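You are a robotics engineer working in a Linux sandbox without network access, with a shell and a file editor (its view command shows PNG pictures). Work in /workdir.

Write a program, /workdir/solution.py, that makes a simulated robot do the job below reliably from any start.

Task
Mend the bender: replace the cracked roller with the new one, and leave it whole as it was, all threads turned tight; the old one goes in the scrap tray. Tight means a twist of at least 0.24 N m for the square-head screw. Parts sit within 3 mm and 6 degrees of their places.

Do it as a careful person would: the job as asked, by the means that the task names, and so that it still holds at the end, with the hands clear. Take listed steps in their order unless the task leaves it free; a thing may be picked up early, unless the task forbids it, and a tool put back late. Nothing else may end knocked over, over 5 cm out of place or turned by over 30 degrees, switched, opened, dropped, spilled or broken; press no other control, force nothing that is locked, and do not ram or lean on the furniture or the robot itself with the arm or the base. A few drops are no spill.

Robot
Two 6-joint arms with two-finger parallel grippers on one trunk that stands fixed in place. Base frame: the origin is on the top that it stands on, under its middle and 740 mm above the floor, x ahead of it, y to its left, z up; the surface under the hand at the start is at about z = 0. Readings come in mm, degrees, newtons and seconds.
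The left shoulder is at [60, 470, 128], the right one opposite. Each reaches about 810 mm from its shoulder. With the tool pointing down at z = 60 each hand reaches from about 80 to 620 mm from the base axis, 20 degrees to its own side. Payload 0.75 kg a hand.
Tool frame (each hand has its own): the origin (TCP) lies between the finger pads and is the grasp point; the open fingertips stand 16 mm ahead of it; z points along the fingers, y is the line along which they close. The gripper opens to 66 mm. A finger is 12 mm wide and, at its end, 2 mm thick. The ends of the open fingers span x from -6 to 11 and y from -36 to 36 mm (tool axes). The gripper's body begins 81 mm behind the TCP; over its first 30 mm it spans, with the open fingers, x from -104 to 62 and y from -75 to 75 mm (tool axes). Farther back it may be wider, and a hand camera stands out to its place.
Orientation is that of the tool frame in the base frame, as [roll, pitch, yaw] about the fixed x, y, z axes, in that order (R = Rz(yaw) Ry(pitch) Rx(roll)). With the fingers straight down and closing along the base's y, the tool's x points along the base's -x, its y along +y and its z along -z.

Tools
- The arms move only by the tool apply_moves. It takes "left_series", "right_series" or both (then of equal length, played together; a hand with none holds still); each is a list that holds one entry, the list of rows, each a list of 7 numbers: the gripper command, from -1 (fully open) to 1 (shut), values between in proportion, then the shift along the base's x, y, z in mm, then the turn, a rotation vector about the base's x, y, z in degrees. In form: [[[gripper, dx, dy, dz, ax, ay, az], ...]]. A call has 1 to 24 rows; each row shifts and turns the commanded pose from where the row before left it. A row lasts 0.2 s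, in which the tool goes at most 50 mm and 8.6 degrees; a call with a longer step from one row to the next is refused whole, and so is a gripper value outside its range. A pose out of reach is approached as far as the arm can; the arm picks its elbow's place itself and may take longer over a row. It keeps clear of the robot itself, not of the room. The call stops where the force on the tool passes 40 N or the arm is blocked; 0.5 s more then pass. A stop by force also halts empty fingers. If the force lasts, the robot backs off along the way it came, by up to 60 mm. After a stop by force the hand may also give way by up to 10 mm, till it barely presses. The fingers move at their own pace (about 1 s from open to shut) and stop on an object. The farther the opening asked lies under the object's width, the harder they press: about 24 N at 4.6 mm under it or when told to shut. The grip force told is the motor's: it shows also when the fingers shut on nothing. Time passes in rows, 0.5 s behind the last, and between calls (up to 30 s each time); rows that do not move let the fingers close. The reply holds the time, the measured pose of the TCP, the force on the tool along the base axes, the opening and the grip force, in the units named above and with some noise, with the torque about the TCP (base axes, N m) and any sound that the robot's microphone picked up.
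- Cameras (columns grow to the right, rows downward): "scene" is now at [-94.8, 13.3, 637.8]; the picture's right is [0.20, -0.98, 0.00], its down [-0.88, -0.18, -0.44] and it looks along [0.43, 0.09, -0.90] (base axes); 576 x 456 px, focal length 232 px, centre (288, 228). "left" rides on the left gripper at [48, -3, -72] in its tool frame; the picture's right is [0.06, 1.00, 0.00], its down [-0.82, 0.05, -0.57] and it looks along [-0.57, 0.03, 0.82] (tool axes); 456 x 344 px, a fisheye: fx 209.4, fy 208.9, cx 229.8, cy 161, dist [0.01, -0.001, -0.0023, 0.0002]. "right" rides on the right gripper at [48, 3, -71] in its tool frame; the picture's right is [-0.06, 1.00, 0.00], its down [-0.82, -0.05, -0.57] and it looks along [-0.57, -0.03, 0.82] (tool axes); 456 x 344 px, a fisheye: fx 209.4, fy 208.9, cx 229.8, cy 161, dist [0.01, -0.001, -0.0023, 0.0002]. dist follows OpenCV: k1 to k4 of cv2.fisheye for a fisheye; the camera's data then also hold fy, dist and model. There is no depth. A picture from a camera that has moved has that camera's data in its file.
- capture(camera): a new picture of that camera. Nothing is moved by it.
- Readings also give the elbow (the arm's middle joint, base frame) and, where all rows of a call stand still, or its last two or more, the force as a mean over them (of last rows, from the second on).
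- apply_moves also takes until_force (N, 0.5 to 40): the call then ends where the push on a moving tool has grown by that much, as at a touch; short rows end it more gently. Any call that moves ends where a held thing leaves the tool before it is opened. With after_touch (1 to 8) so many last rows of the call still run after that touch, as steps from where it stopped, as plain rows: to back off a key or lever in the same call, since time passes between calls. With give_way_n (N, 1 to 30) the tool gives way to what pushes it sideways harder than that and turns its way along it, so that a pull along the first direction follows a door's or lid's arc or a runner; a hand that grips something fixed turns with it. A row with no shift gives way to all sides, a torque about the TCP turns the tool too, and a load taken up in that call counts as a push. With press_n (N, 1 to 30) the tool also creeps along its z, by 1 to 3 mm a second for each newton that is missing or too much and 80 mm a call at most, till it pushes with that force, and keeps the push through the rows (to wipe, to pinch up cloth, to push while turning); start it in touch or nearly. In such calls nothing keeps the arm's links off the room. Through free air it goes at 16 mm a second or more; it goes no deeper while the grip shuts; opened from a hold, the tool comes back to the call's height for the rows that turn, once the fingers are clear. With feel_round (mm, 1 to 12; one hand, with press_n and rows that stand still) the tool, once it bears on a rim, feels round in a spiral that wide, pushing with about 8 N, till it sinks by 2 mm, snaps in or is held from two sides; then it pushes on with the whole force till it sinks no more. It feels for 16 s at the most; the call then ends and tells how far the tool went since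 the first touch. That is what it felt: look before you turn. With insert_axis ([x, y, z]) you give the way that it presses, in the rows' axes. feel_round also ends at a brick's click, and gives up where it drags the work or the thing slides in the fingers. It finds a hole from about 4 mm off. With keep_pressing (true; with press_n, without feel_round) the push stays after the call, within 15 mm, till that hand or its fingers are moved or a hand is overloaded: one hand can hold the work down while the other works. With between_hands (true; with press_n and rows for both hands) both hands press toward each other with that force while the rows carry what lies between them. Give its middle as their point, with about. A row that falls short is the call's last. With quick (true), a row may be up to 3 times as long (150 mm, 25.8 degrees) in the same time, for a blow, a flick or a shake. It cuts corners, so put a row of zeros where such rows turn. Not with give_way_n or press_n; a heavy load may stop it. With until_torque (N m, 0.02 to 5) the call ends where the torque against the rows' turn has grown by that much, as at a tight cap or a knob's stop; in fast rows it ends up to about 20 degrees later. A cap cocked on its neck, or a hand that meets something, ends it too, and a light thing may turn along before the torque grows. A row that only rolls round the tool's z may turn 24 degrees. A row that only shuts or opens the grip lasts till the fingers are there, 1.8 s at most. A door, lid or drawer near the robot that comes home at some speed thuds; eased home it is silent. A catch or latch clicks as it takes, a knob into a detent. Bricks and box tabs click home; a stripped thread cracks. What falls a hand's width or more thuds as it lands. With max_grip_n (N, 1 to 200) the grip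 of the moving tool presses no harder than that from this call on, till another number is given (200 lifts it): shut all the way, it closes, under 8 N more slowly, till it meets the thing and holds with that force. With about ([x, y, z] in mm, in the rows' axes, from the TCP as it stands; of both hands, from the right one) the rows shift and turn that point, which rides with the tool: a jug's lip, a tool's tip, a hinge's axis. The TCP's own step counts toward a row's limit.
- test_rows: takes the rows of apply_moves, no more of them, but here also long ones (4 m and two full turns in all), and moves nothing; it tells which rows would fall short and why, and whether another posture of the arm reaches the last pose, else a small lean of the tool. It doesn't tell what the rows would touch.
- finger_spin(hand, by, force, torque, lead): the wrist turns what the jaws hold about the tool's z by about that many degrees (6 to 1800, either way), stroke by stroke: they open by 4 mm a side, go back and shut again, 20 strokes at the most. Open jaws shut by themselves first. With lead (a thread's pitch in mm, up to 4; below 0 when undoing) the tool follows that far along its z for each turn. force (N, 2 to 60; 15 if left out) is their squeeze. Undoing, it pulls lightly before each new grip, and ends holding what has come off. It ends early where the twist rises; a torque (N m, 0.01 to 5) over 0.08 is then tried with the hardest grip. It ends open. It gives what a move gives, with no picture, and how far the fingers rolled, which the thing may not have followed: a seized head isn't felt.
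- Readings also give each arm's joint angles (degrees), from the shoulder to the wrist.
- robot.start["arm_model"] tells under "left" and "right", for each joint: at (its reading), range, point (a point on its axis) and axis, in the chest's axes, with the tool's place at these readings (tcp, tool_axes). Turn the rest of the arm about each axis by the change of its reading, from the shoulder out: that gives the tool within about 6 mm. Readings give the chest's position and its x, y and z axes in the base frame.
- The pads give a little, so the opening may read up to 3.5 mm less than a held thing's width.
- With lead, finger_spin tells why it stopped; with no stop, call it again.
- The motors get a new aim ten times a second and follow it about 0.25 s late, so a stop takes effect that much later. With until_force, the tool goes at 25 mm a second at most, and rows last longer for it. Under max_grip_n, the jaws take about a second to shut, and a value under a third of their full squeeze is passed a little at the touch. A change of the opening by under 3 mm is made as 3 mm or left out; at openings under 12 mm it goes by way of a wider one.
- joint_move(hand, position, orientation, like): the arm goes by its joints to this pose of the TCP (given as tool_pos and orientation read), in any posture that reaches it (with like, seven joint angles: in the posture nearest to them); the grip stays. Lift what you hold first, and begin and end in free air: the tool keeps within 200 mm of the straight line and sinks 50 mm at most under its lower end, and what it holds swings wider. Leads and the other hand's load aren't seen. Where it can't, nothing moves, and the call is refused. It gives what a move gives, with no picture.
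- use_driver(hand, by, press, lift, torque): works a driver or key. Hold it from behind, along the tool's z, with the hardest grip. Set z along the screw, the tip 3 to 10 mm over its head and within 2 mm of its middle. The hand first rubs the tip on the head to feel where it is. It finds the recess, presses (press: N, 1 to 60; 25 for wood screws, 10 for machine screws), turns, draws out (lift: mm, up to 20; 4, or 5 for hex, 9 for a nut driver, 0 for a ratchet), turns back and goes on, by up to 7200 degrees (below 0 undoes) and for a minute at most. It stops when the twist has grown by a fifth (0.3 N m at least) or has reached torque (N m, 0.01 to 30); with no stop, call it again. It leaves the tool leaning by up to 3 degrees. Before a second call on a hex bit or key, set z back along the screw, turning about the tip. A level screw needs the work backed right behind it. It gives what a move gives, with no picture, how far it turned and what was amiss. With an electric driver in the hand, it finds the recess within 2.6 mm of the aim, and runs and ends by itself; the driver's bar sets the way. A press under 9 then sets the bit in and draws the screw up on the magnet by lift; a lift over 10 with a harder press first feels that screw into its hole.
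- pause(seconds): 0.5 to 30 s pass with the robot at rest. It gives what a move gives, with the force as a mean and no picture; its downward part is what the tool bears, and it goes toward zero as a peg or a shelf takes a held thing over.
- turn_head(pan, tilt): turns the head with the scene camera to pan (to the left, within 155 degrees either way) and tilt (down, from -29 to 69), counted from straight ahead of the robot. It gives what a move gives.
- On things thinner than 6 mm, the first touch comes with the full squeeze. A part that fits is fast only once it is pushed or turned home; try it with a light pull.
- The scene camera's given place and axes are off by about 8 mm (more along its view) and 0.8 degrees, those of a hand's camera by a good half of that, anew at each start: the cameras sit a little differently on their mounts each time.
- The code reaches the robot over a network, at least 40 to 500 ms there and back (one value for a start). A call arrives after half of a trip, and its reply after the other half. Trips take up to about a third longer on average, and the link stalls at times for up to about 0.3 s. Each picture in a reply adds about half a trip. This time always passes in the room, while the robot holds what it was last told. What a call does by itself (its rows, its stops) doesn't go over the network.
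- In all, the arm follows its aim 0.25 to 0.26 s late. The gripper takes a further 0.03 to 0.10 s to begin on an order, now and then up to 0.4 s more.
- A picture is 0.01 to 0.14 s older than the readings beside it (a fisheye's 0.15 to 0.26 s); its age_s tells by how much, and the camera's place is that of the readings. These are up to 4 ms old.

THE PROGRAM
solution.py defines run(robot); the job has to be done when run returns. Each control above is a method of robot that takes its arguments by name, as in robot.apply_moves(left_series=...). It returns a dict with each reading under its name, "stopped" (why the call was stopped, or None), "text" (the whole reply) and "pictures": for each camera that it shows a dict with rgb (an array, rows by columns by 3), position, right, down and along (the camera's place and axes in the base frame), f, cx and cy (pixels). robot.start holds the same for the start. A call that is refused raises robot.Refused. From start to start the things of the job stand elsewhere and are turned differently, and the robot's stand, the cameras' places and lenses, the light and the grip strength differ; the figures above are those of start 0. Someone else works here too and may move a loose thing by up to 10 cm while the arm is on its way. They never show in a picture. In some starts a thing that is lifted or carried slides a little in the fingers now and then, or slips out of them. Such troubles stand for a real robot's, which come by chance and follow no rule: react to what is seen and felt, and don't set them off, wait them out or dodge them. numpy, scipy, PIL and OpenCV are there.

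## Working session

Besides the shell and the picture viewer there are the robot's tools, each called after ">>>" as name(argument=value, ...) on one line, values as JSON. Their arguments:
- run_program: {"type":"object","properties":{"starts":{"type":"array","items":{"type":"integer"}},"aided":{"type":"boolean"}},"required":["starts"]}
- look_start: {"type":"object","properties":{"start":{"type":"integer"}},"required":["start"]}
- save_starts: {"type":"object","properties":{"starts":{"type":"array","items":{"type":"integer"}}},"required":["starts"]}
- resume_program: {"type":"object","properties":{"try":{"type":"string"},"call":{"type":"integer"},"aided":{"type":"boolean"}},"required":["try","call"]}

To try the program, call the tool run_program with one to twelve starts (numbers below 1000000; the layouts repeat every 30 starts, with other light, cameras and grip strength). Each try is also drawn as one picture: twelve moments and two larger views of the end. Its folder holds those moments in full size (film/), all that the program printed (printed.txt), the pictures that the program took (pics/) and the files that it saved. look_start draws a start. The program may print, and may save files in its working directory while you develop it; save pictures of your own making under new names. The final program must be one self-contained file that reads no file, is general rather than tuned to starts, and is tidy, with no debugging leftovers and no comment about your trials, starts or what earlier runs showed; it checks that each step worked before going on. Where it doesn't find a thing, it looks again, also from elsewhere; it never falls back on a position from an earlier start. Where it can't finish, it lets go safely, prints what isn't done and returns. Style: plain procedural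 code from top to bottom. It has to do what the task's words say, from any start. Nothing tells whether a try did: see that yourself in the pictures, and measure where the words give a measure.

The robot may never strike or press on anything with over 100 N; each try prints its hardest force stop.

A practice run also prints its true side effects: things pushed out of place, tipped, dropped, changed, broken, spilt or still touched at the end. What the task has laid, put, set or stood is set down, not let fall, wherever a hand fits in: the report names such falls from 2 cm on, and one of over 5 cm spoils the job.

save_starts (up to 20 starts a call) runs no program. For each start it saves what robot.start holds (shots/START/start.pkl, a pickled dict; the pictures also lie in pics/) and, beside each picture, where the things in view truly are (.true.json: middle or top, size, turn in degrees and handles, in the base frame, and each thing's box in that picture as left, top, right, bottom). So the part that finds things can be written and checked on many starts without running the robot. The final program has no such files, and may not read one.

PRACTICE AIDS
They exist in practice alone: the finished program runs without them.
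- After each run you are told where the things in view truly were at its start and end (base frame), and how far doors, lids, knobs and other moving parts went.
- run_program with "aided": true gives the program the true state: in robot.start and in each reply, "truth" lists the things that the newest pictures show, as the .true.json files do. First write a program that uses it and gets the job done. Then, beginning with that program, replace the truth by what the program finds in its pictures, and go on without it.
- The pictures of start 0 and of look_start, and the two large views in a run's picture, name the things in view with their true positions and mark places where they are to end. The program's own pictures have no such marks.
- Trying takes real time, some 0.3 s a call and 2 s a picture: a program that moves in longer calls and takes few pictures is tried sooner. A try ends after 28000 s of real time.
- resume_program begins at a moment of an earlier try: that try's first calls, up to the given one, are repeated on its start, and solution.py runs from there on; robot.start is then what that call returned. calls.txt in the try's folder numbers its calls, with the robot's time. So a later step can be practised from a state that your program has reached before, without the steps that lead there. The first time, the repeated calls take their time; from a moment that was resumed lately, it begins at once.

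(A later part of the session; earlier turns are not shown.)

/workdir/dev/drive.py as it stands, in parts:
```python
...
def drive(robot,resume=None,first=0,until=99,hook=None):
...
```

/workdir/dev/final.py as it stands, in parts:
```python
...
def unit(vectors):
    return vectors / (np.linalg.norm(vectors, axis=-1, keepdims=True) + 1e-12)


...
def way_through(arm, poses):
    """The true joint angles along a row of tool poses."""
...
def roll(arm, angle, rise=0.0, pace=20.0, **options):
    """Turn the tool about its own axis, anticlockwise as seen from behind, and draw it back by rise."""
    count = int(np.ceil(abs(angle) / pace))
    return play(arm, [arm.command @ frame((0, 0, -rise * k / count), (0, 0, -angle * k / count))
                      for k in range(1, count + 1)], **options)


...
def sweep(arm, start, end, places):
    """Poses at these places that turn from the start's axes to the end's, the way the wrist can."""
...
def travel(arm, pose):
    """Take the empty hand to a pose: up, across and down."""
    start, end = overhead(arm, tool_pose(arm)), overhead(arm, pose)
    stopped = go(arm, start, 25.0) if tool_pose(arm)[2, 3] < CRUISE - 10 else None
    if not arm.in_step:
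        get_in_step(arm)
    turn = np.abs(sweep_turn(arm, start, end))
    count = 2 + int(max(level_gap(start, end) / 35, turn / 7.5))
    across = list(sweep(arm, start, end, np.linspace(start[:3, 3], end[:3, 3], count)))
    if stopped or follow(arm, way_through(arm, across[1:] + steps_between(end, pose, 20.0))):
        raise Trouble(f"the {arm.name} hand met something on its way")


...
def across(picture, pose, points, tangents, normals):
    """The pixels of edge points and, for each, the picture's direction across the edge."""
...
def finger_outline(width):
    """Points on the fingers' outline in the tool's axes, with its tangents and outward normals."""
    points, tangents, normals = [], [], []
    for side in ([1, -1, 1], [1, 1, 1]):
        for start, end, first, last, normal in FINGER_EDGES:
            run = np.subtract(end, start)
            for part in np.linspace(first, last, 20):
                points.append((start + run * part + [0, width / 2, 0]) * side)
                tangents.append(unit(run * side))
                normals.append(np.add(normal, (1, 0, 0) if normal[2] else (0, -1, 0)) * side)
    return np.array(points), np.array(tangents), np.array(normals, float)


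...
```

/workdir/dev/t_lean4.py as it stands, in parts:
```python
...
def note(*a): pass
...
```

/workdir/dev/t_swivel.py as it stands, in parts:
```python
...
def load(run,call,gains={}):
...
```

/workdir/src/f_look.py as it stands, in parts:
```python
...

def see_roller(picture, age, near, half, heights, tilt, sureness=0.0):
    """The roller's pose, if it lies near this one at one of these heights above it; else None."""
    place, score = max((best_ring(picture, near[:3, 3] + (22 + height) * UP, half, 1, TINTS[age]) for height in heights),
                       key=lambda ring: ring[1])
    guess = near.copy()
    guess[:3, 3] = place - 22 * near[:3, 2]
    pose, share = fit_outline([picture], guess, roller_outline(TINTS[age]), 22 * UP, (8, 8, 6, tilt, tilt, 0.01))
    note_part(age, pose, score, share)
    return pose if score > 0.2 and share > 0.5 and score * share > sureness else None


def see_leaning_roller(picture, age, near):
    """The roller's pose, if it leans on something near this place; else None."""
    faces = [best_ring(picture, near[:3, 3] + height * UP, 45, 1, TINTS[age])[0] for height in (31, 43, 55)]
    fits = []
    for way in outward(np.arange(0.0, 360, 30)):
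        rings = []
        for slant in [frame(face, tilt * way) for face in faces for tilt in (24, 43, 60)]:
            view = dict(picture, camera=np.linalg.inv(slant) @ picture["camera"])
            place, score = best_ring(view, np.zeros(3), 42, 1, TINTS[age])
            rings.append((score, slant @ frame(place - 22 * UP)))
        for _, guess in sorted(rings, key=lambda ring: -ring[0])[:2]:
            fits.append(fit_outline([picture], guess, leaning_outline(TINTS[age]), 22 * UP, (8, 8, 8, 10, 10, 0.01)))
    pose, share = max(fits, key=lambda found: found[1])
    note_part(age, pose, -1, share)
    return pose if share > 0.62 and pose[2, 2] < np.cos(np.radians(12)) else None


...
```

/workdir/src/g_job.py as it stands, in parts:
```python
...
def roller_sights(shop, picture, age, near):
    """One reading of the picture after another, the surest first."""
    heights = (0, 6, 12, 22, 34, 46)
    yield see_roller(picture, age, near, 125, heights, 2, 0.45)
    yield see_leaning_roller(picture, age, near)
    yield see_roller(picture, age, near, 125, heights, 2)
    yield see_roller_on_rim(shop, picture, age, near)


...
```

```bash
cd /workdir && cat > dev/t_lean5.py <<'E'
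import pickle,numpy as np
R=pickle.load(open('/tmp/lean4.pkl','rb'))
print('leaning ones')
for r in R:
    if 8<=r[3]<=80: print(r[0],r[1],r[2],'tilt',r[3],'flat %.2f %.2f = %.2f e%.0f | lean %.2f t%.0f e%.0f'%(r[4],r[5],r[4]*r[5],r[6],r[7],r[8],r[9]))
F=[r for r in R if r[3]<8]
print('flat',len(F),np.percentile([r[5] for r in F],[1,5,10,25,50]).round(2),np.percentile([r[4]*r[5] for r in F],[1,5,10,25,50]).round(2))
for r in F:
    if r[8]>12 and r[7]>0.5 or r[5]<0.62: print(r[0],r[1],r[2],'tilt',r[3],'flat %.2f %.2f = %.2f e%.0f | lean %.2f t%.0f e%.0f'%(r[4],r[5],r[4]*r[5],r[6],r[7],r[8],r[9]))
Q=[r for r in R if r[3]>80]
print('rim',len(Q),'lean share',np.percentile([r[7] for r in Q],[50,90,99,100]).round(2),'flat share',np.percentile([r[5] for r in Q],[50,90,100]).round(2))
E
python3 dev/t_lean5.py
```

```text
leaning ones
065_start300 344 new tilt 52 flat 0.28 0.26 = 0.07 e1 | lean 0.39 t42 e13
065_start300 349 new tilt 52 flat 0.32 0.28 = 0.09 e6 | lean 0.53 t56 e5
065_start300 353 new tilt 52 flat 0.28 0.30 = 0.08 e2 | lean 0.37 t70 e18
065_start300 401 new tilt 52 flat 0.27 0.27 = 0.07 e1 | lean 0.41 t42 e13
065_start300 405 new tilt 52 flat 0.34 0.33 = 0.11 e6 | lean 0.63 t60 e3
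065_start300 409 new tilt 52 flat 0.44 0.39 = 0.17 e2 | lean 0.74 t51 e1
065_start300 476 new tilt 50 flat 0.34 0.36 = 0.12 e2 | lean 0.80 t50 e1
065_start300 481 new tilt 50 flat 0.51 0.38 = 0.19 e1 | lean 0.81 t50 e1
065_start300 485 new tilt 50 flat 0.50 0.36 = 0.18 e4 | lean 0.82 t51 e1
065_start301 361 new tilt 20 flat 0.82 0.70 = 0.57 e3 | lean 0.71 t5 e3
065_start301 365 new tilt 20 flat 0.62 0.73 = 0.46 e3 | lean 0.82 t16 e2
065_start301 391 new tilt 20 flat 0.85 0.73 = 0.62 e4 | lean 0.86 t25 e1
065_start301 394 new tilt 20 flat 0.63 0.72 = 0.45 e4 | lean 0.84 t13 e3
065_start301 420 new tilt 17 flat 0.86 0.70 = 0.60 e2 | lean 0.77 t24 e2
065_start301 424 new tilt 17 flat 0.59 0.68 = 0.40 e3 | lean 0.80 t20 e3
065_start302 137 old tilt 51 flat 0.34 0.28 = 0.10 e1 | lean 0.76 t50 e1
065_start302 142 old tilt 51 flat 0.37 0.31 = 0.12 e1 | lean 0.81 t50 e1
065_start302 146 old tilt 51 flat 0.29 0.18 = 0.05 e1 | lean 0.32 t22 e5
065_start302 151 old tilt 51 flat 0.33 0.28 = 0.09 e1 | lean 0.32 t55 e4
065_start302 155 old tilt 51 flat 0.29 0.23 = 0.07 e1 | lean 0.33 t66 e3
065_start303 135 old tilt 21 flat 0.86 0.77 = 0.66 e3 | lean 0.79 t4 e3
065_start303 139 old tilt 21 flat 0.75 0.77 = 0.58 e3 | lean 0.82 t11 e2
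065_start303 164 old tilt 36 flat 0.55 0.44 = 0.24 e3 | lean 0.74 t37 e0
065_start303 169 old tilt 36 flat 0.54 0.42 = 0.23 e2 | lean 0.73 t36 e1
065_start303 173 old tilt 36 flat 0.43 0.23 = 0.10 e3 | lean 0.67 t35 e2
065_start304 207 old tilt 18 flat 0.87 0.77 = 0.66 e3 | lean 0.78 t6 e3
065_start304 211 old tilt 18 flat 0.82 0.70 = 0.58 e3 | lean 0.83 t28 e2
065_start306 204 old tilt 41 flat 0.70 0.39 = 0.27 e3 | lean 0.75 t43 e1
065_start306 209 old tilt 41 flat 0.77 0.53 = 0.41 e4 | lean 0.81 t43 e1
065_start306 213 old tilt 41 flat 0.77 0.53 = 0.41 e4 | lean 0.81 t43 e1
065_start306 217 old tilt 41 flat 0.75 0.47 = 0.35 e4 | lean 0.79 t43 e1
065_start306 221 old tilt 41 flat 0.75 0.51 = 0.39 e3 | lean 0.73 t43 e1
065_start306 231 old tilt 41 flat 0.68 0.44 = 0.30 e4 | lean 0.80 t42 e1
065_start307 334 new tilt 26 flat 0.65 0.43 = 0.28 e6 | lean 0.72 t25 e1
065_start307 339 new tilt 26 flat 0.89 0.81 = 0.72 e4 | lean 0.80 t3 e5
065_start307 343 new tilt 26 flat 0.74 0.74 = 0.55 e3 | lean 0.78 t12 e3
065_start307 880 new tilt 28 flat 0.57 0.40 = 0.23 e13 | lean 0.75 t26 e1
065_start307 885 new tilt 28 flat 0.96 0.78 = 0.74 e3 | lean 0.80 t8 e3
065_start307 889 new tilt 28 flat 0.81 0.72 = 0.59 e2 | lean 0.76 t14 e1
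066_start302 410 new tilt 18 flat 0.83 0.70 = 0.58 e4 | lean 0.79 t28 e1
066_start302 413 new tilt 18 flat 0.66 0.72 = 0.48 e4 | lean 0.81 t11 e3
066_start302 595 new tilt 40 flat 0.32 0.37 = 0.12 e7 | lean 0.65 t38 e1
066_start302 600 new tilt 40 flat 0.35 0.37 = 0.13 e2 | lean 0.68 t38 e1
066_start302 603 new tilt 40 flat 0.29 0.24 = 0.07 e3 | lean 0.68 t38 e1
066_start303 141 old tilt 17 flat 0.87 0.78 = 0.68 e3 | lean 0.78 t4 e2
066_start303 144 old tilt 17 flat 0.79 0.74 = 0.59 e2 | lean 0.83 t16 e2
066_start303 463 new tilt 57 flat 0.25 0.28 = 0.07 e5 | lean 0.36 t63 e13
066_start303 468 new tilt 57 flat 0.26 0.20 = 0.05 e4 | lean 0.40 t61 e3
066_start303 471 new tilt 57 flat 0.33 0.20 = 0.07 e6 | lean 0.34 t56 e17
066_start304 145 old tilt 33 flat 0.63 0.53 = 0.34 e4 | lean 0.73 t33 e1
066_start304 151 old tilt 33 flat 0.82 0.66 = 0.53 e3 | lean 0.76 t22 e2
066_start304 154 old tilt 33 flat 0.73 0.79 = 0.58 e2 | lean 0.83 t34 e0
066_start304 171 old tilt 33 flat 0.60 0.48 = 0.29 e3 | lean 0.85 t33 e1
066_start304 177 old tilt 33 flat 0.80 0.69 = 0.55 e3 | lean 0.77 t24 e2
066_start304 180 old tilt 33 flat 0.73 0.79 = 0.58 e2 | lean 0.83 t35 e1
066_start304 239 old tilt 18 flat 0.89 0.73 = 0.66 e4 | lean 0.78 t7 e3
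066_start304 243 old tilt 18 flat 0.83 0.66 = 0.54 e4 | lean 0.82 t25 e2
066_start304 334 new tilt 21 flat 0.93 0.79 = 0.73 e4 | lean 0.80 t6 e4
066_start304 337 new tilt 21 flat 0.79 0.71 = 0.56 e3 | lean 0.77 t16 e3
066_start304 414 new tilt 42 flat 0.37 0.34 = 0.13 e2 | lean 0.71 t42 e1
066_start304 419 new tilt 42 flat 0.36 0.32 = 0.12 e2 | lean 0.68 t42 e1
066_start304 423 new tilt 42 flat 0.21 0.24 = 0.05 e5 | lean 0.38 t46 e3
066_start304 453 new tilt 42 flat 0.32 0.33 = 0.11 e2 | lean 0.69 t43 e1
066_start304 458 new tilt 42 flat 0.80 0.62 = 0.50 e4 | lean 0.67 t16 e7
066_start304 461 new tilt 42 flat 0.73 0.70 = 0.51 e3 | lean 0.72 t8 e4
066_start304 493 new tilt 20 flat 0.67 0.39 = 0.26 e6 | lean 0.66 t20 e1
066_start304 500 new tilt 20 flat 0.97 0.81 = 0.79 e4 | lean 0.86 t16 e2
066_start304 504 new tilt 20 flat 0.91 0.78 = 0.71 e3 | lean 0.87 t25 e1
066_start307 201 old tilt 53 flat 0.53 0.38 = 0.20 e2 | lean 0.75 t54 e1
066_start307 206 old tilt 53 flat 0.45 0.33 = 0.15 e1 | lean 0.71 t52 e0
066_start307 210 old tilt 53 flat 0.39 0.24 = 0.09 e3 | lean 0.56 t51 e0
066_start307 269 old tilt 50 flat 0.55 0.33 = 0.18 e2 | lean 0.82 t50 e1
066_start307 273 old tilt 50 flat 0.57 0.33 = 0.19 e5 | lean 0.81 t51 e2
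066_start307 379 new tilt 60 flat 0.19 0.18 = 0.03 e32 | lean 0.29 t66 e11
066_start307 385 new tilt 60 flat 0.19 0.17 = 0.03 e32 | lean 0.28 t63 e19
066_start307 509 new tilt 52 flat 0.51 0.30 = 0.15 e2 | lean 0.81 t52 e1
066_start307 512 new tilt 52 flat 0.51 0.28 = 0.14 e4 | lean 0.79 t53 e1
066_start308 224 old tilt 21 flat 0.92 0.78 = 0.72 e3 | lean 0.80 t1 e3
066_start308 227 old tilt 21 flat 0.82 0.78 = 0.64 e3 | lean 0.79 t12 e2
066_start309 140 old tilt 53 flat 0.67 0.49 = 0.33 e1 | lean 0.88 t55 e1
066_start309 145 old tilt 53 flat 0.83 0.71 = 0.59 e5 | lean 0.85 t54 e0
066_start309 148 old tilt 53 flat 0.64 0.49 = 0.31 e6 | lean 0.79 t53 e1
066_start309 231 old tilt 57 flat 0.47 0.32 = 0.15 e1 | lean 0.60 t60 e1
066_start309 237 old tilt 57 flat 0.40 0.36 = 0.14 e3 | lean 0.60 t58 e1
066_start310 171 old tilt 51 flat 0.54 0.41 = 0.22 e1 | lean 0.82 t53 e1
066_start310 178 old tilt 51 flat 0.37 0.23 = 0.09 e3 | lean 0.36 t48 e4
066_start310 183 old tilt 51 flat 0.45 0.31 = 0.14 e3 | lean 0.66 t53 e2
066_start310 189 old tilt 51 flat 0.55 0.52 = 0.29 e3 | lean 0.84 t54 e1
066_start310 192 old tilt 51 flat 0.58 0.26 = 0.15 e5 | lean 0.76 t53 e1
067_start305 230 old tilt 39 flat 0.59 0.52 = 0.31 e4 | lean 0.74 t39 e1
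067_start305 236 old tilt 39 flat 0.78 0.54 = 0.43 e4 | lean 0.73 t38 e1
067_start305 240 old tilt 39 flat 0.79 0.50 = 0.39 e3 | lean 0.67 t38 e1
067_start305 243 old tilt 39 flat 0.73 0.53 = 0.39 e4 | lean 0.71 t40 e2
067_start305 337 old tilt 17 flat 0.87 0.82 = 0.71 e2 | lean 0.86 t13 e2
067_start308 199 old tilt 41 flat 0.58 0.31 = 0.18 e3 | lean 0.76 t43 e1
067_start308 204 old tilt 41 flat 0.50 0.32 = 0.16 e1 | lean 0.68 t42 e1
067_start308 208 old tilt 41 flat 0.36 0.27 = 0.10 e2 | lean 0.62 t40 e2
067_start309 142 old tilt 54 flat 0.65 0.48 = 0.31 e2 | lean 0.87 t58 e2
067_start309 147 old tilt 54 flat 0.47 0.39 = 0.18 e1 | lean 0.47 t10 e1
067_start309 151 old tilt 54 flat 0.50 0.33 = 0.17 e4 | lean 0.35 t38 e1
067_start309 205 old tilt 35 flat 0.81 0.52 = 0.42 e4 | lean 0.70 t37 e1
067_start309 210 old tilt 35 flat 0.88 0.58 = 0.51 e4 | lean 0.72 t37 e1
067_start309 214 old tilt 35 flat 0.58 0.41 = 0.24 e2 | lean 0.77 t36 e1
067_start309 218 old tilt 35 flat 0.87 0.56 = 0.48 e4 | lean 0.69 t37 e1
067_start309 222 old tilt 35 flat 0.57 0.46 = 0.26 e2 | lean 0.74 t36 e1
067_start309 232 old tilt 35 flat 0.85 0.58 = 0.49 e4 | lean 0.69 t36 e0
067_start310 147 old tilt 42 flat 0.54 0.42 = 0.23 e2 | lean 0.81 t44 e0
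067_start310 152 old tilt 42 flat 0.62 0.49 = 0.30 e2 | lean 0.69 t46 e0
067_start310 157 old tilt 42 flat 0.51 0.51 = 0.26 e3 | lean 0.77 t44 e1
067_start310 162 old tilt 42 flat 0.63 0.52 = 0.33 e2 | lean 0.64 t22 e2
067_start310 166 old tilt 42 flat 0.64 0.53 = 0.34 e5 | lean 0.77 t44 e1
067_start310 466 new tilt 57 flat 0.24 0.30 = 0.07 e1 | lean 0.37 t43 e12
067_start310 472 new tilt 57 flat 0.20 0.23 = 0.05 e1 | lean 0.40 t44 e12
067_start311 446 new tilt 50 flat 0.07 0.18 = 0.01 e14 | lean 0.36 t52 e8
067_start311 495 new tilt 50 flat 0.10 0.08 = 0.01 e12 | lean 0.21 t75 e8
067_start311 543 new tilt 50 flat 0.16 0.31 = 0.05 e11 | lean 0.45 t52 e7
067_start311 591 new tilt 50 flat 0.05 0.18 = 0.01 e15 | lean 0.36 t55 e4
067_start311 639 new tilt 50 flat 0.11 0.14 = 0.02 e47 | lean 0.22 t63 e31
067_start311 687 new tilt 50 flat 0.09 0.20 = 0.02 e11 | lean 0.34 t41 e11
067_start313 540 new tilt 15 flat 0.91 0.78 = 0.71 e2 | lean 0.79 t7 e2
067_start313 544 new tilt 15 flat 0.79 0.74 = 0.58 e3 | lean 0.80 t10 e2
067_start314 142 old tilt 54 flat 0.55 0.36 = 0.19 e3 | lean 0.83 t57 e1
067_start314 147 old tilt 54 flat 0.60 0.39 = 0.24 e1 | lean 0.48 t52 e14
067_start314 151 old tilt 54 flat 0.43 0.33 = 0.14 e2 | lean 0.75 t56 e0
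067_start314 158 old tilt 54 flat 0.23 0.20 = 0.05 e1 | lean 0.31 t27 e7
067_start314 163 old tilt 54 flat 0.43 0.32 = 0.14 e2 | lean 0.82 t56 e0
067_start314 169 old tilt 54 flat 0.28 0.21 = 0.06 e4 | lean 0.34 t26 e6
067_start314 254 old tilt 20 flat 0.90 0.79 = 0.71 e3 | lean 0.80 t7 e2
067_start314 257 old tilt 20 flat 0.80 0.78 = 0.62 e2 | lean 0.83 t14 e1
067_start314 362 new tilt 29 flat 0.46 0.38 = 0.18 e10 | lean 0.70 t29 e0
067_start314 366 new tilt 29 flat 0.31 0.22 = 0.07 e14 | lean 0.71 t29 e0
067_start314 576 new tilt 53 flat 0.26 0.23 = 0.06 e12 | lean 0.60 t53 e1
067_start314 589 new tilt 53 flat 0.21 0.29 = 0.06 e1 | lean 0.31 t49 e2
067_start314 594 new tilt 53 flat 0.18 0.29 = 0.05 e2 | lean 0.37 t20 e3
067_start314 605 new tilt 53 flat 0.22 0.32 = 0.07 e1 | lean 0.31 t34 e9
067_start314 609 new tilt 53 flat 0.28 0.26 = 0.07 e1 | lean 0.41 t49 e6
067_start314 612 new tilt 53 flat 0.25 0.20 = 0.05 e11 | lean 0.41 t52 e2
flat 256 [0.66 0.7  0.71 0.77 0.81] [0.46 0.55 0.57 0.62 0.67]
065_start300 144 old tilt 0 flat 0.89 0.76 = 0.67 e5 | lean 0.80 t25 e7
065_start300 241 old tilt 2 flat 0.83 0.80 = 0.66 e1 | lean 0.83 t23 e3
065_start300 245 old tilt 2 flat 0.82 0.76 = 0.62 e0 | lean 0.81 t31 e4
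065_start301 173 old tilt 0 flat 0.84 0.81 = 0.68 e1 | lean 0.87 t15 e1
065_start301 202 old tilt 0 flat 0.85 0.78 = 0.66 e3 | lean 0.82 t28 e1
065_start302 213 old tilt 3 flat 0.83 0.79 = 0.66 e1 | lean 0.83 t31 e3
065_start304 169 old tilt 0 flat 0.87 0.68 = 0.59 e5 | lean 0.78 t13 e5
065_start306 173 old tilt 0 flat 0.87 0.73 = 0.64 e2 | lean 0.87 t18 e1
065_start307 141 old tilt 0 flat 0.84 0.78 = 0.65 e2 | lean 0.79 t20 e4
065_start307 206 old tilt 0 flat 0.85 0.64 = 0.55 e1 | lean 0.84 t15 e2
065_start307 209 old tilt 0 flat 0.82 0.76 = 0.62 e2 | lean 0.79 t16 e3
065_start307 272 new tilt 0 flat 0.89 0.80 = 0.71 e1 | lean 0.81 t23 e1
065_start307 300 new tilt 0 flat 0.89 0.71 = 0.64 e1 | lean 0.76 t24 e2
065_start307 305 new tilt 0 flat 0.89 0.72 = 0.65 e1 | lean 0.77 t23 e3
066_start302 211 old tilt 0 flat 0.89 0.80 = 0.71 e4 | lean 0.79 t26 e7
066_start302 309 old tilt 0 flat 0.83 0.89 = 0.74 e3 | lean 0.90 t19 e0
066_start302 377 new tilt 0 flat 0.76 0.70 = 0.54 e16 | lean 0.77 t25 e18
066_start304 207 old tilt 0 flat 0.83 0.73 = 0.61 e9 | lean 0.77 t22 e9
066_start304 268 old tilt 0 flat 0.92 0.73 = 0.67 e1 | lean 0.78 t16 e1
066_start304 364 new tilt 0 flat 0.97 0.73 = 0.71 e0 | lean 0.81 t28 e3
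066_start305 176 old tilt 0 flat 0.94 0.79 = 0.74 e1 | lean 0.86 t21 e3
066_start305 379 old tilt 0 flat 0.93 0.80 = 0.75 e1 | lean 0.81 t24 e3
066_start305 434 new tilt 0 flat 0.74 0.72 = 0.53 e4 | lean 0.80 t30 e5
066_start305 560 new tilt 0 flat 0.88 0.76 = 0.66 e5 | lean 0.81 t23 e6
066_start307 236 old tilt 0 flat 0.93 0.82 = 0.77 e1 | lean 0.89 t21 e3
066_start307 317 old tilt 0 flat 0.91 0.78 = 0.71 e2 | lean 0.83 t27 e5
066_start307 443 new tilt 0 flat 0.93 0.79 = 0.74 e1 | lean 0.82 t24 e3
066_start307 536 new tilt 0 flat 0.95 0.82 = 0.78 e2 | lean 0.83 t31 e6
066_start307 630 new tilt 0 flat 0.90 0.80 = 0.72 e2 | lean 0.81 t24 e5
066_start308 165 old tilt 0 flat 0.86 0.80 = 0.69 e3 | lean 0.84 t18 e2
066_start308 194 old tilt 0 flat 0.93 0.70 = 0.65 e1 | lean 0.84 t22 e2
066_start308 278 new tilt 0 flat 0.77 0.69 = 0.53 e3 | lean 0.75 t32 e4
066_start309 171 old tilt 0 flat 0.86 0.62 = 0.53 e3 | lean 0.78 t16 e4
066_start309 174 old tilt 0 flat 0.88 0.66 = 0.57 e2 | lean 0.72 t14 e3
066_start309 200 old tilt 0 flat 0.87 0.87 = 0.76 e3 | lean 0.86 t23 e5
066_start309 257 old tilt 0 flat 0.94 0.70 = 0.66 e0 | lean 0.81 t20 e2
066_start309 262 old tilt 0 flat 0.95 0.78 = 0.74 e2 | lean 0.80 t39 e6
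066_start310 143 old tilt 0 flat 0.91 0.71 = 0.65 e0 | lean 0.79 t26 e4
066_start310 218 old tilt 0 flat 0.83 0.82 = 0.69 e3 | lean 0.87 t16 e5
067_start305 175 old tilt 0 flat 0.95 0.78 = 0.74 e0 | lean 0.82 t21 e2
067_start305 182 old tilt 0 flat 0.96 0.83 = 0.80 e1 | lean 0.87 t29 e4
067_start308 170 old tilt 0 flat 0.85 0.84 = 0.72 e3 | lean 0.84 t18 e3
067_start308 232 old tilt 0 flat 0.85 0.81 = 0.69 e2 | lean 0.83 t22 e3
067_start309 174 old tilt 0 flat 0.87 0.70 = 0.61 e2 | lean 0.81 t17 e3
067_start309 178 old tilt 0 flat 0.86 0.68 = 0.58 e3 | lean 0.70 t13 e3
067_start310 189 old tilt 0 flat 0.79 0.78 = 0.62 e2 | lean 0.84 t15 e1
067_start310 192 old tilt 0 flat 0.78 0.67 = 0.52 e1 | lean 0.73 t16 e1
067_start310 284 old tilt 0 flat 0.93 0.83 = 0.77 e1 | lean 0.88 t18 e3
067_start310 303 old tilt 0 flat 0.81 0.83 = 0.67 e2 | lean 0.88 t13 e4
067_start310 307 old tilt 0 flat 0.76 0.70 = 0.53 e2 | lean 0.74 t20 e1
067_start310 336 old tilt 0 flat 0.90 0.76 = 0.68 e1 | lean 0.79 t15 e3
067_start310 489 new tilt 0 flat 0.91 0.71 = 0.65 e2 | lean 0.78 t29 e2
067_start310 495 new tilt 0 flat 0.94 0.81 = 0.76 e1 | lean 0.74 t42 e6
067_start311 142 old tilt 0 flat 0.81 0.79 = 0.64 e4 | lean 0.83 t13 e3
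067_start312 146 old tilt 0 flat 0.96 0.80 = 0.77 e1 | lean 0.84 t25 e4
067_start312 241 old tilt 0 flat 0.85 0.73 = 0.62 e1 | lean 0.82 t19 e2
067_start313 200 old tilt 0 flat 0.87 0.92 = 0.80 e0 | lean 0.90 t26 e4
067_start313 287 old tilt 0 flat 0.85 0.82 = 0.70 e2 | lean 0.86 t23 e5
067_start313 377 old tilt 0 flat 0.86 0.83 = 0.72 e0 | lean 0.90 t26 e3
067_start313 638 new tilt 0 flat 0.86 0.79 = 0.68 e2 | lean 0.72 t44 e4
067_start314 326 new tilt 0 flat 0.42 0.78 = 0.32 e26 | lean 0.83 t27 e23
067_start314 389 new tilt 0 flat 0.90 0.73 = 0.66 e11 | lean 0.77 t31 e12
rim 62 lean share [0.3  0.36 0.49 0.57] flat share [0.17 0.29 0.4 ]
```

```bash
cd /workdir && python3 - <<'E'
def sub(f,a,b):
    s=open(f).read(); assert s.count(a)==1,(f,a,s.count(a)); open(f,'w').write(s.replace(a,b))
sub('src/f_look.py','heights, tilt, sureness=0.0):','heights, tilt, least_share=0.5):')
sub('src/f_look.py','if score > 0.2 and share > 0.5 and score * share > sureness else None','if score > 0.2 and share > least_share else None')
sub('src/f_look.py','if share > 0.62 and pose[2, 2]','if share > 0.56 and pose[2, 2]')
sub('src/g_job.py','125, heights, 2, 0.45)','125, heights, 2, 0.61)')
E
python3 dev/build.py
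cat > dev/lint.py <<'E'
import ast,builtins,sys,collections
src=open(sys.argv[1]).read(); t=ast.parse(src)
top=set()
for n in t.body:
    if isinstance(n,(ast.FunctionDef,ast.ClassDef)): top.add(n.name)
    elif isinstance(n,ast.Assign): top|={x.id for a in n.targets for x in ast.walk(a) if isinstance(x,ast.Name)}
    elif isinstance(n,(ast.Import,ast.ImportFrom)): top|={a.asname or a.name for a in n.names}
loads=collections.Counter(x.id for x in ast.walk(t) if isinstance(x,ast.Name) and isinstance(x.ctx,ast.Load))
print('unused top:',[n for n in top if not loads[n]])
for f in t.body:
    if isinstance(f,ast.FunctionDef):
        st={x.id for x in ast.walk(f) if isinstance(x,ast.Name) and isinstance(x.ctx,ast.Store)}|{x.arg for x in ast.walk(f) if isinstance(x,ast.arg)}|{x.name for x in ast.walk(f) if isinstance(x,(ast.FunctionDef,ast.ExceptHandler)) and x is not f and x.name}
        ld={x.id for x in ast.walk(f) if isinstance(x,ast.Name) and isinstance(x.ctx,ast.Load)}
        if ld-st-top-set(dir(builtins)): print(f.name,'undefined',ld-st-top-set(dir(builtins)))
        if st-ld-{'_'}: print(f.name,'unused',st-ld-{'_'})
        if st&top: print(f.name,'shadows',st&top)
E
python3 dev/lint.py dev/final.py; grep -n "note\|open(\|truth" dev/final.py; diff dev/final_v7.py dev/final.py | grep -c '^[<>]'
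```

```text
1664 lines; longest 135
unused top: []
travel shadows {'across'}
finger_outline shadows {'run'}
roller_outline unused {'eye'}
197
```

```bash
cd /workdir && python3 - <<'E'
def sub(f,a,b):
    s=open(f).read(); assert s.count(a)==1,(f,a,s.count(a)); open(f,'w').write(s.replace(a,b))
sub('src/b_arm.py','    across = list(sweep(','    level = list(sweep(')
sub('src/b_arm.py','way_through(arm, across[1:]','way_through(arm, level[1:]')
sub('src/c_see.py','            run = np.subtract(end, start)','            edge = np.subtract(end, start)')
sub('src/c_see.py','(start + run * part','(start + edge * part')
sub('src/c_see.py','unit(run * side)','unit(edge * side)')
E
cat >> dev/drive.py <<'E'
def corners(robot):
    """fault injection: leave the screw's corners facing the jaws before a fresh grip"""
    global grip_afresh
    plain=grip_afresh; rng=np.random.default_rng(int(abs(robot.start['pictures']['scene']['rgb'].astype(float).sum())))
    def faulty(shop,arm,heading,back,height):
        a=np.sign(back)*rng.uniform(41,49); roll(arm,a); note('CORNER',round(a))
        if hasattr(shop,'undone'): shop.undone+=a
        plain(shop,arm,heading,back-a,height); note('regripped',arm)
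    grip_afresh=faulty
E
cat > solution.py <<'E'
exec(open('/workdir/dev/drive.py').read())
def run(robot):
    corners(robot); drive(robot)
E
python3 dev/build.py; python3 dev/lint.py dev/final.py
```

```text
1664 lines; longest 135
unused top: ['run']
roller_outline unused {'eye'}
```

>>> run_program(starts=[2027,321,322,323], aided=true)

```text
start 2027: the program ran to its end; ended at 607 s after 387 calls; force stops 0; side effects: none; picture: runs/068_start2027/film.png
truly, at the start (base frame, mm): new roller middle [113.0, -201.0, 11.0], turned 116.0 degrees; bending lever middle [255.0, -100.0, 32.0], turned -90.0 degrees; cover disc middle [255.0, -5.0, 51.0], turned -90.0 degrees; square-head screw middle [255.0, -5.0, 55.0], turned -90.0 degrees; cracked roller middle [255.0, -5.0, 23.0], turned -90.0 degrees; bender scrap top [187.0, 172.0, 4.0], turned -88.0 degrees; box key middle [304.0, -377.0, 63.0], turned -52.0 degrees; leaflet middle [564.0, 26.0, 133.0], turned -95.0 degrees; key stand middle [304.0, -377.0, 14.0], turned -52.0 degrees; scrap tray middle [187.0, 172.0, 18.0], turned -88.0 degrees
truly, at the end (base frame, mm): new roller middle [256.0, -5.0, 23.0], turned 179.0 degrees; bending lever middle [255.0, -100.0, 32.0], turned -90.0 degrees; cover disc middle [256.0, -4.0, 51.0], turned -90.0 degrees; square-head screw middle [255.0, -5.0, 55.0], turned -30.0 degrees; cracked roller middle [197.0, 169.0, 15.0], turned -105.0 degrees; bender scrap top [187.0, 172.0, 4.0], turned -88.0 degrees; box key middle [304.0, -377.0, 63.0], turned -52.0 degrees; key stand middle [304.0, -377.0, 14.0], turned -52.0 degrees; scrap tray middle [187.0, 172.0, 18.0], turned -88.0 degrees
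The screw was twisted with 0.40 N m.

start 321: the program ran to its end; ended at 782 s after 475 calls; force stops 0; side effects: none; picture: runs/068_start321/film.png
truly, at the start (base frame, mm): new roller middle [286.0, -247.0, 11.0], turned 102.0 degrees; bending lever middle [305.0, -50.0, 32.0], turned -90.0 degrees; cover disc middle [305.0, 45.0, 51.0], turned -90.0 degrees; square-head screw middle [305.0, 45.0, 55.0], turned -90.0 degrees; cracked roller middle [305.0, 45.0, 23.0], turned -90.0 degrees; bender scrap top [254.0, 267.0, 4.0], turned -128.0 degrees; box key middle [403.0, -253.0, 63.0], turned -115.0 degrees; scrap tray middle [254.0, 267.0, 18.0], turned -128.0 degrees; key stand middle [403.0, -253.0, 14.0], turned -115.0 degrees; leaflet middle [567.0, 72.0, 133.0], turned -103.0 degrees
truly, at the end (base frame, mm): new roller middle [305.0, 45.0, 23.0], turned 134.0 degrees; bending lever middle [305.0, -50.0, 32.0], turned -90.0 degrees; cover disc middle [306.0, 46.0, 51.0], turned -90.0 degrees; square-head screw middle [305.0, 45.0, 55.0], turned -28.0 degrees; cracked roller middle [260.0, 270.0, 15.0], turned -100.0 degrees; bender scrap top [254.0, 267.0, 4.0], turned -128.0 degrees; scrap tray middle [254.0, 267.0, 18.0], turned -128.0 degrees; box key middle [403.0, -253.0, 63.0], turned -115.0 degrees; key stand middle [403.0, -253.0, 14.0], turned -115.0 degrees
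The screw was twisted with 0.04 N m.
The screw was twisted with 0.40 N m.

start 322: the program ran to its end; ended at 1123 s after 716 calls; force stops 0; side effects: none; picture: runs/068_start322/film.png
truly, at the start (base frame, mm): new roller middle [315.0, -331.0, 11.0], turned 42.0 degrees; bending lever middle [255.0, 0.0, 32.0], turned -90.0 degrees; cover disc middle [255.0, 95.0, 51.0], turned -90.0 degrees; square-head screw middle [255.0, 95.0, 55.0], turned -90.0 degrees; cracked roller middle [255.0, 95.0, 23.0], turned -90.0 degrees; bender scrap top [233.0, 330.0, 4.0], turned -98.0 degrees; box key middle [240.0, -205.0, 63.0], turned -76.0 degrees; scrap tray middle [233.0, 330.0, 18.0], turned -98.0 degrees; key stand middle [240.0, -205.0, 14.0], turned -76.0 degrees; leaflet middle [543.0, 109.0, 133.0], turned -78.0 degrees
truly, at the end (base frame, mm): new roller middle [255.0, 95.0, 23.0], turned -136.0 degrees; bending lever middle [254.0, 0.0, 32.0], turned -91.0 degrees; cover disc middle [255.0, 94.0, 51.0], turned -90.0 degrees; square-head screw middle [255.0, 95.0, 55.0], turned 150.0 degrees; cracked roller middle [235.0, 336.0, 15.0], turned -95.0 degrees; bender scrap top [233.0, 330.0, 4.0], turned -98.0 degrees; scrap tray middle [233.0, 330.0, 18.0], turned -98.0 degrees; box key middle [240.0, -205.0, 63.0], turned -76.0 degrees; key stand middle [240.0, -205.0, 14.0], turned -76.0 degrees; leaflet middle [543.0, 109.0, 133.0], turned -78.0 degrees
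The screw was twisted with 0.07 N m.
The screw was twisted with 0.05 N m.
The screw was twisted with 0.08 N m.
The screw was twisted with 0.16 N m.
The screw was twisted with 0.43 N m.

start 323: the program ran to its end; ended at 753 s after 472 calls; force stops 0; side effects: none; picture: runs/068_start323/film.png
truly, at the start (base frame, mm): new roller middle [159.0, -275.0, 11.0], turned 111.0 degrees; bending lever middle [255.0, 0.0, 32.0], turned -90.0 degrees; cover disc middle [255.0, 95.0, 51.0], turned -90.0 degrees; square-head screw middle [255.0, 95.0, 55.0], turned -90.0 degrees; cracked roller middle [255.0, 95.0, 23.0], turned -90.0 degrees; bender scrap top [278.0, 319.0, 4.0], turned -112.0 degrees; box key middle [331.0, -208.0, 63.0], turned -77.0 degrees; scrap tray middle [278.0, 319.0, 18.0], turned -112.0 degrees; key stand middle [331.0, -208.0, 14.0], turned -77.0 degrees; leaflet middle [539.0, 83.0, 133.0], turned -99.0 degrees
truly, at the end (base frame, mm): new roller middle [255.0, 95.0, 23.0], turned 139.0 degrees; bending lever middle [255.0, 0.0, 32.0], turned -90.0 degrees; cover disc middle [255.0, 94.0, 51.0], turned -89.0 degrees; square-head screw middle [255.0, 95.0, 55.0], turned -31.0 degrees; cracked roller middle [293.0, 320.0, 15.0], turned -100.0 degrees; bender scrap top [278.0, 319.0, 4.0], turned -112.0 degrees; scrap tray middle [278.0, 319.0, 18.0], turned -112.0 degrees; box key middle [331.0, -208.0, 63.0], turned -77.0 degrees; key stand middle [331.0, -208.0, 14.0], turned -77.0 degrees
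Setback: the left jaws stand at 0.0 mm instead of 10.8 mm.
The screw was twisted with 0.39 N m.
```

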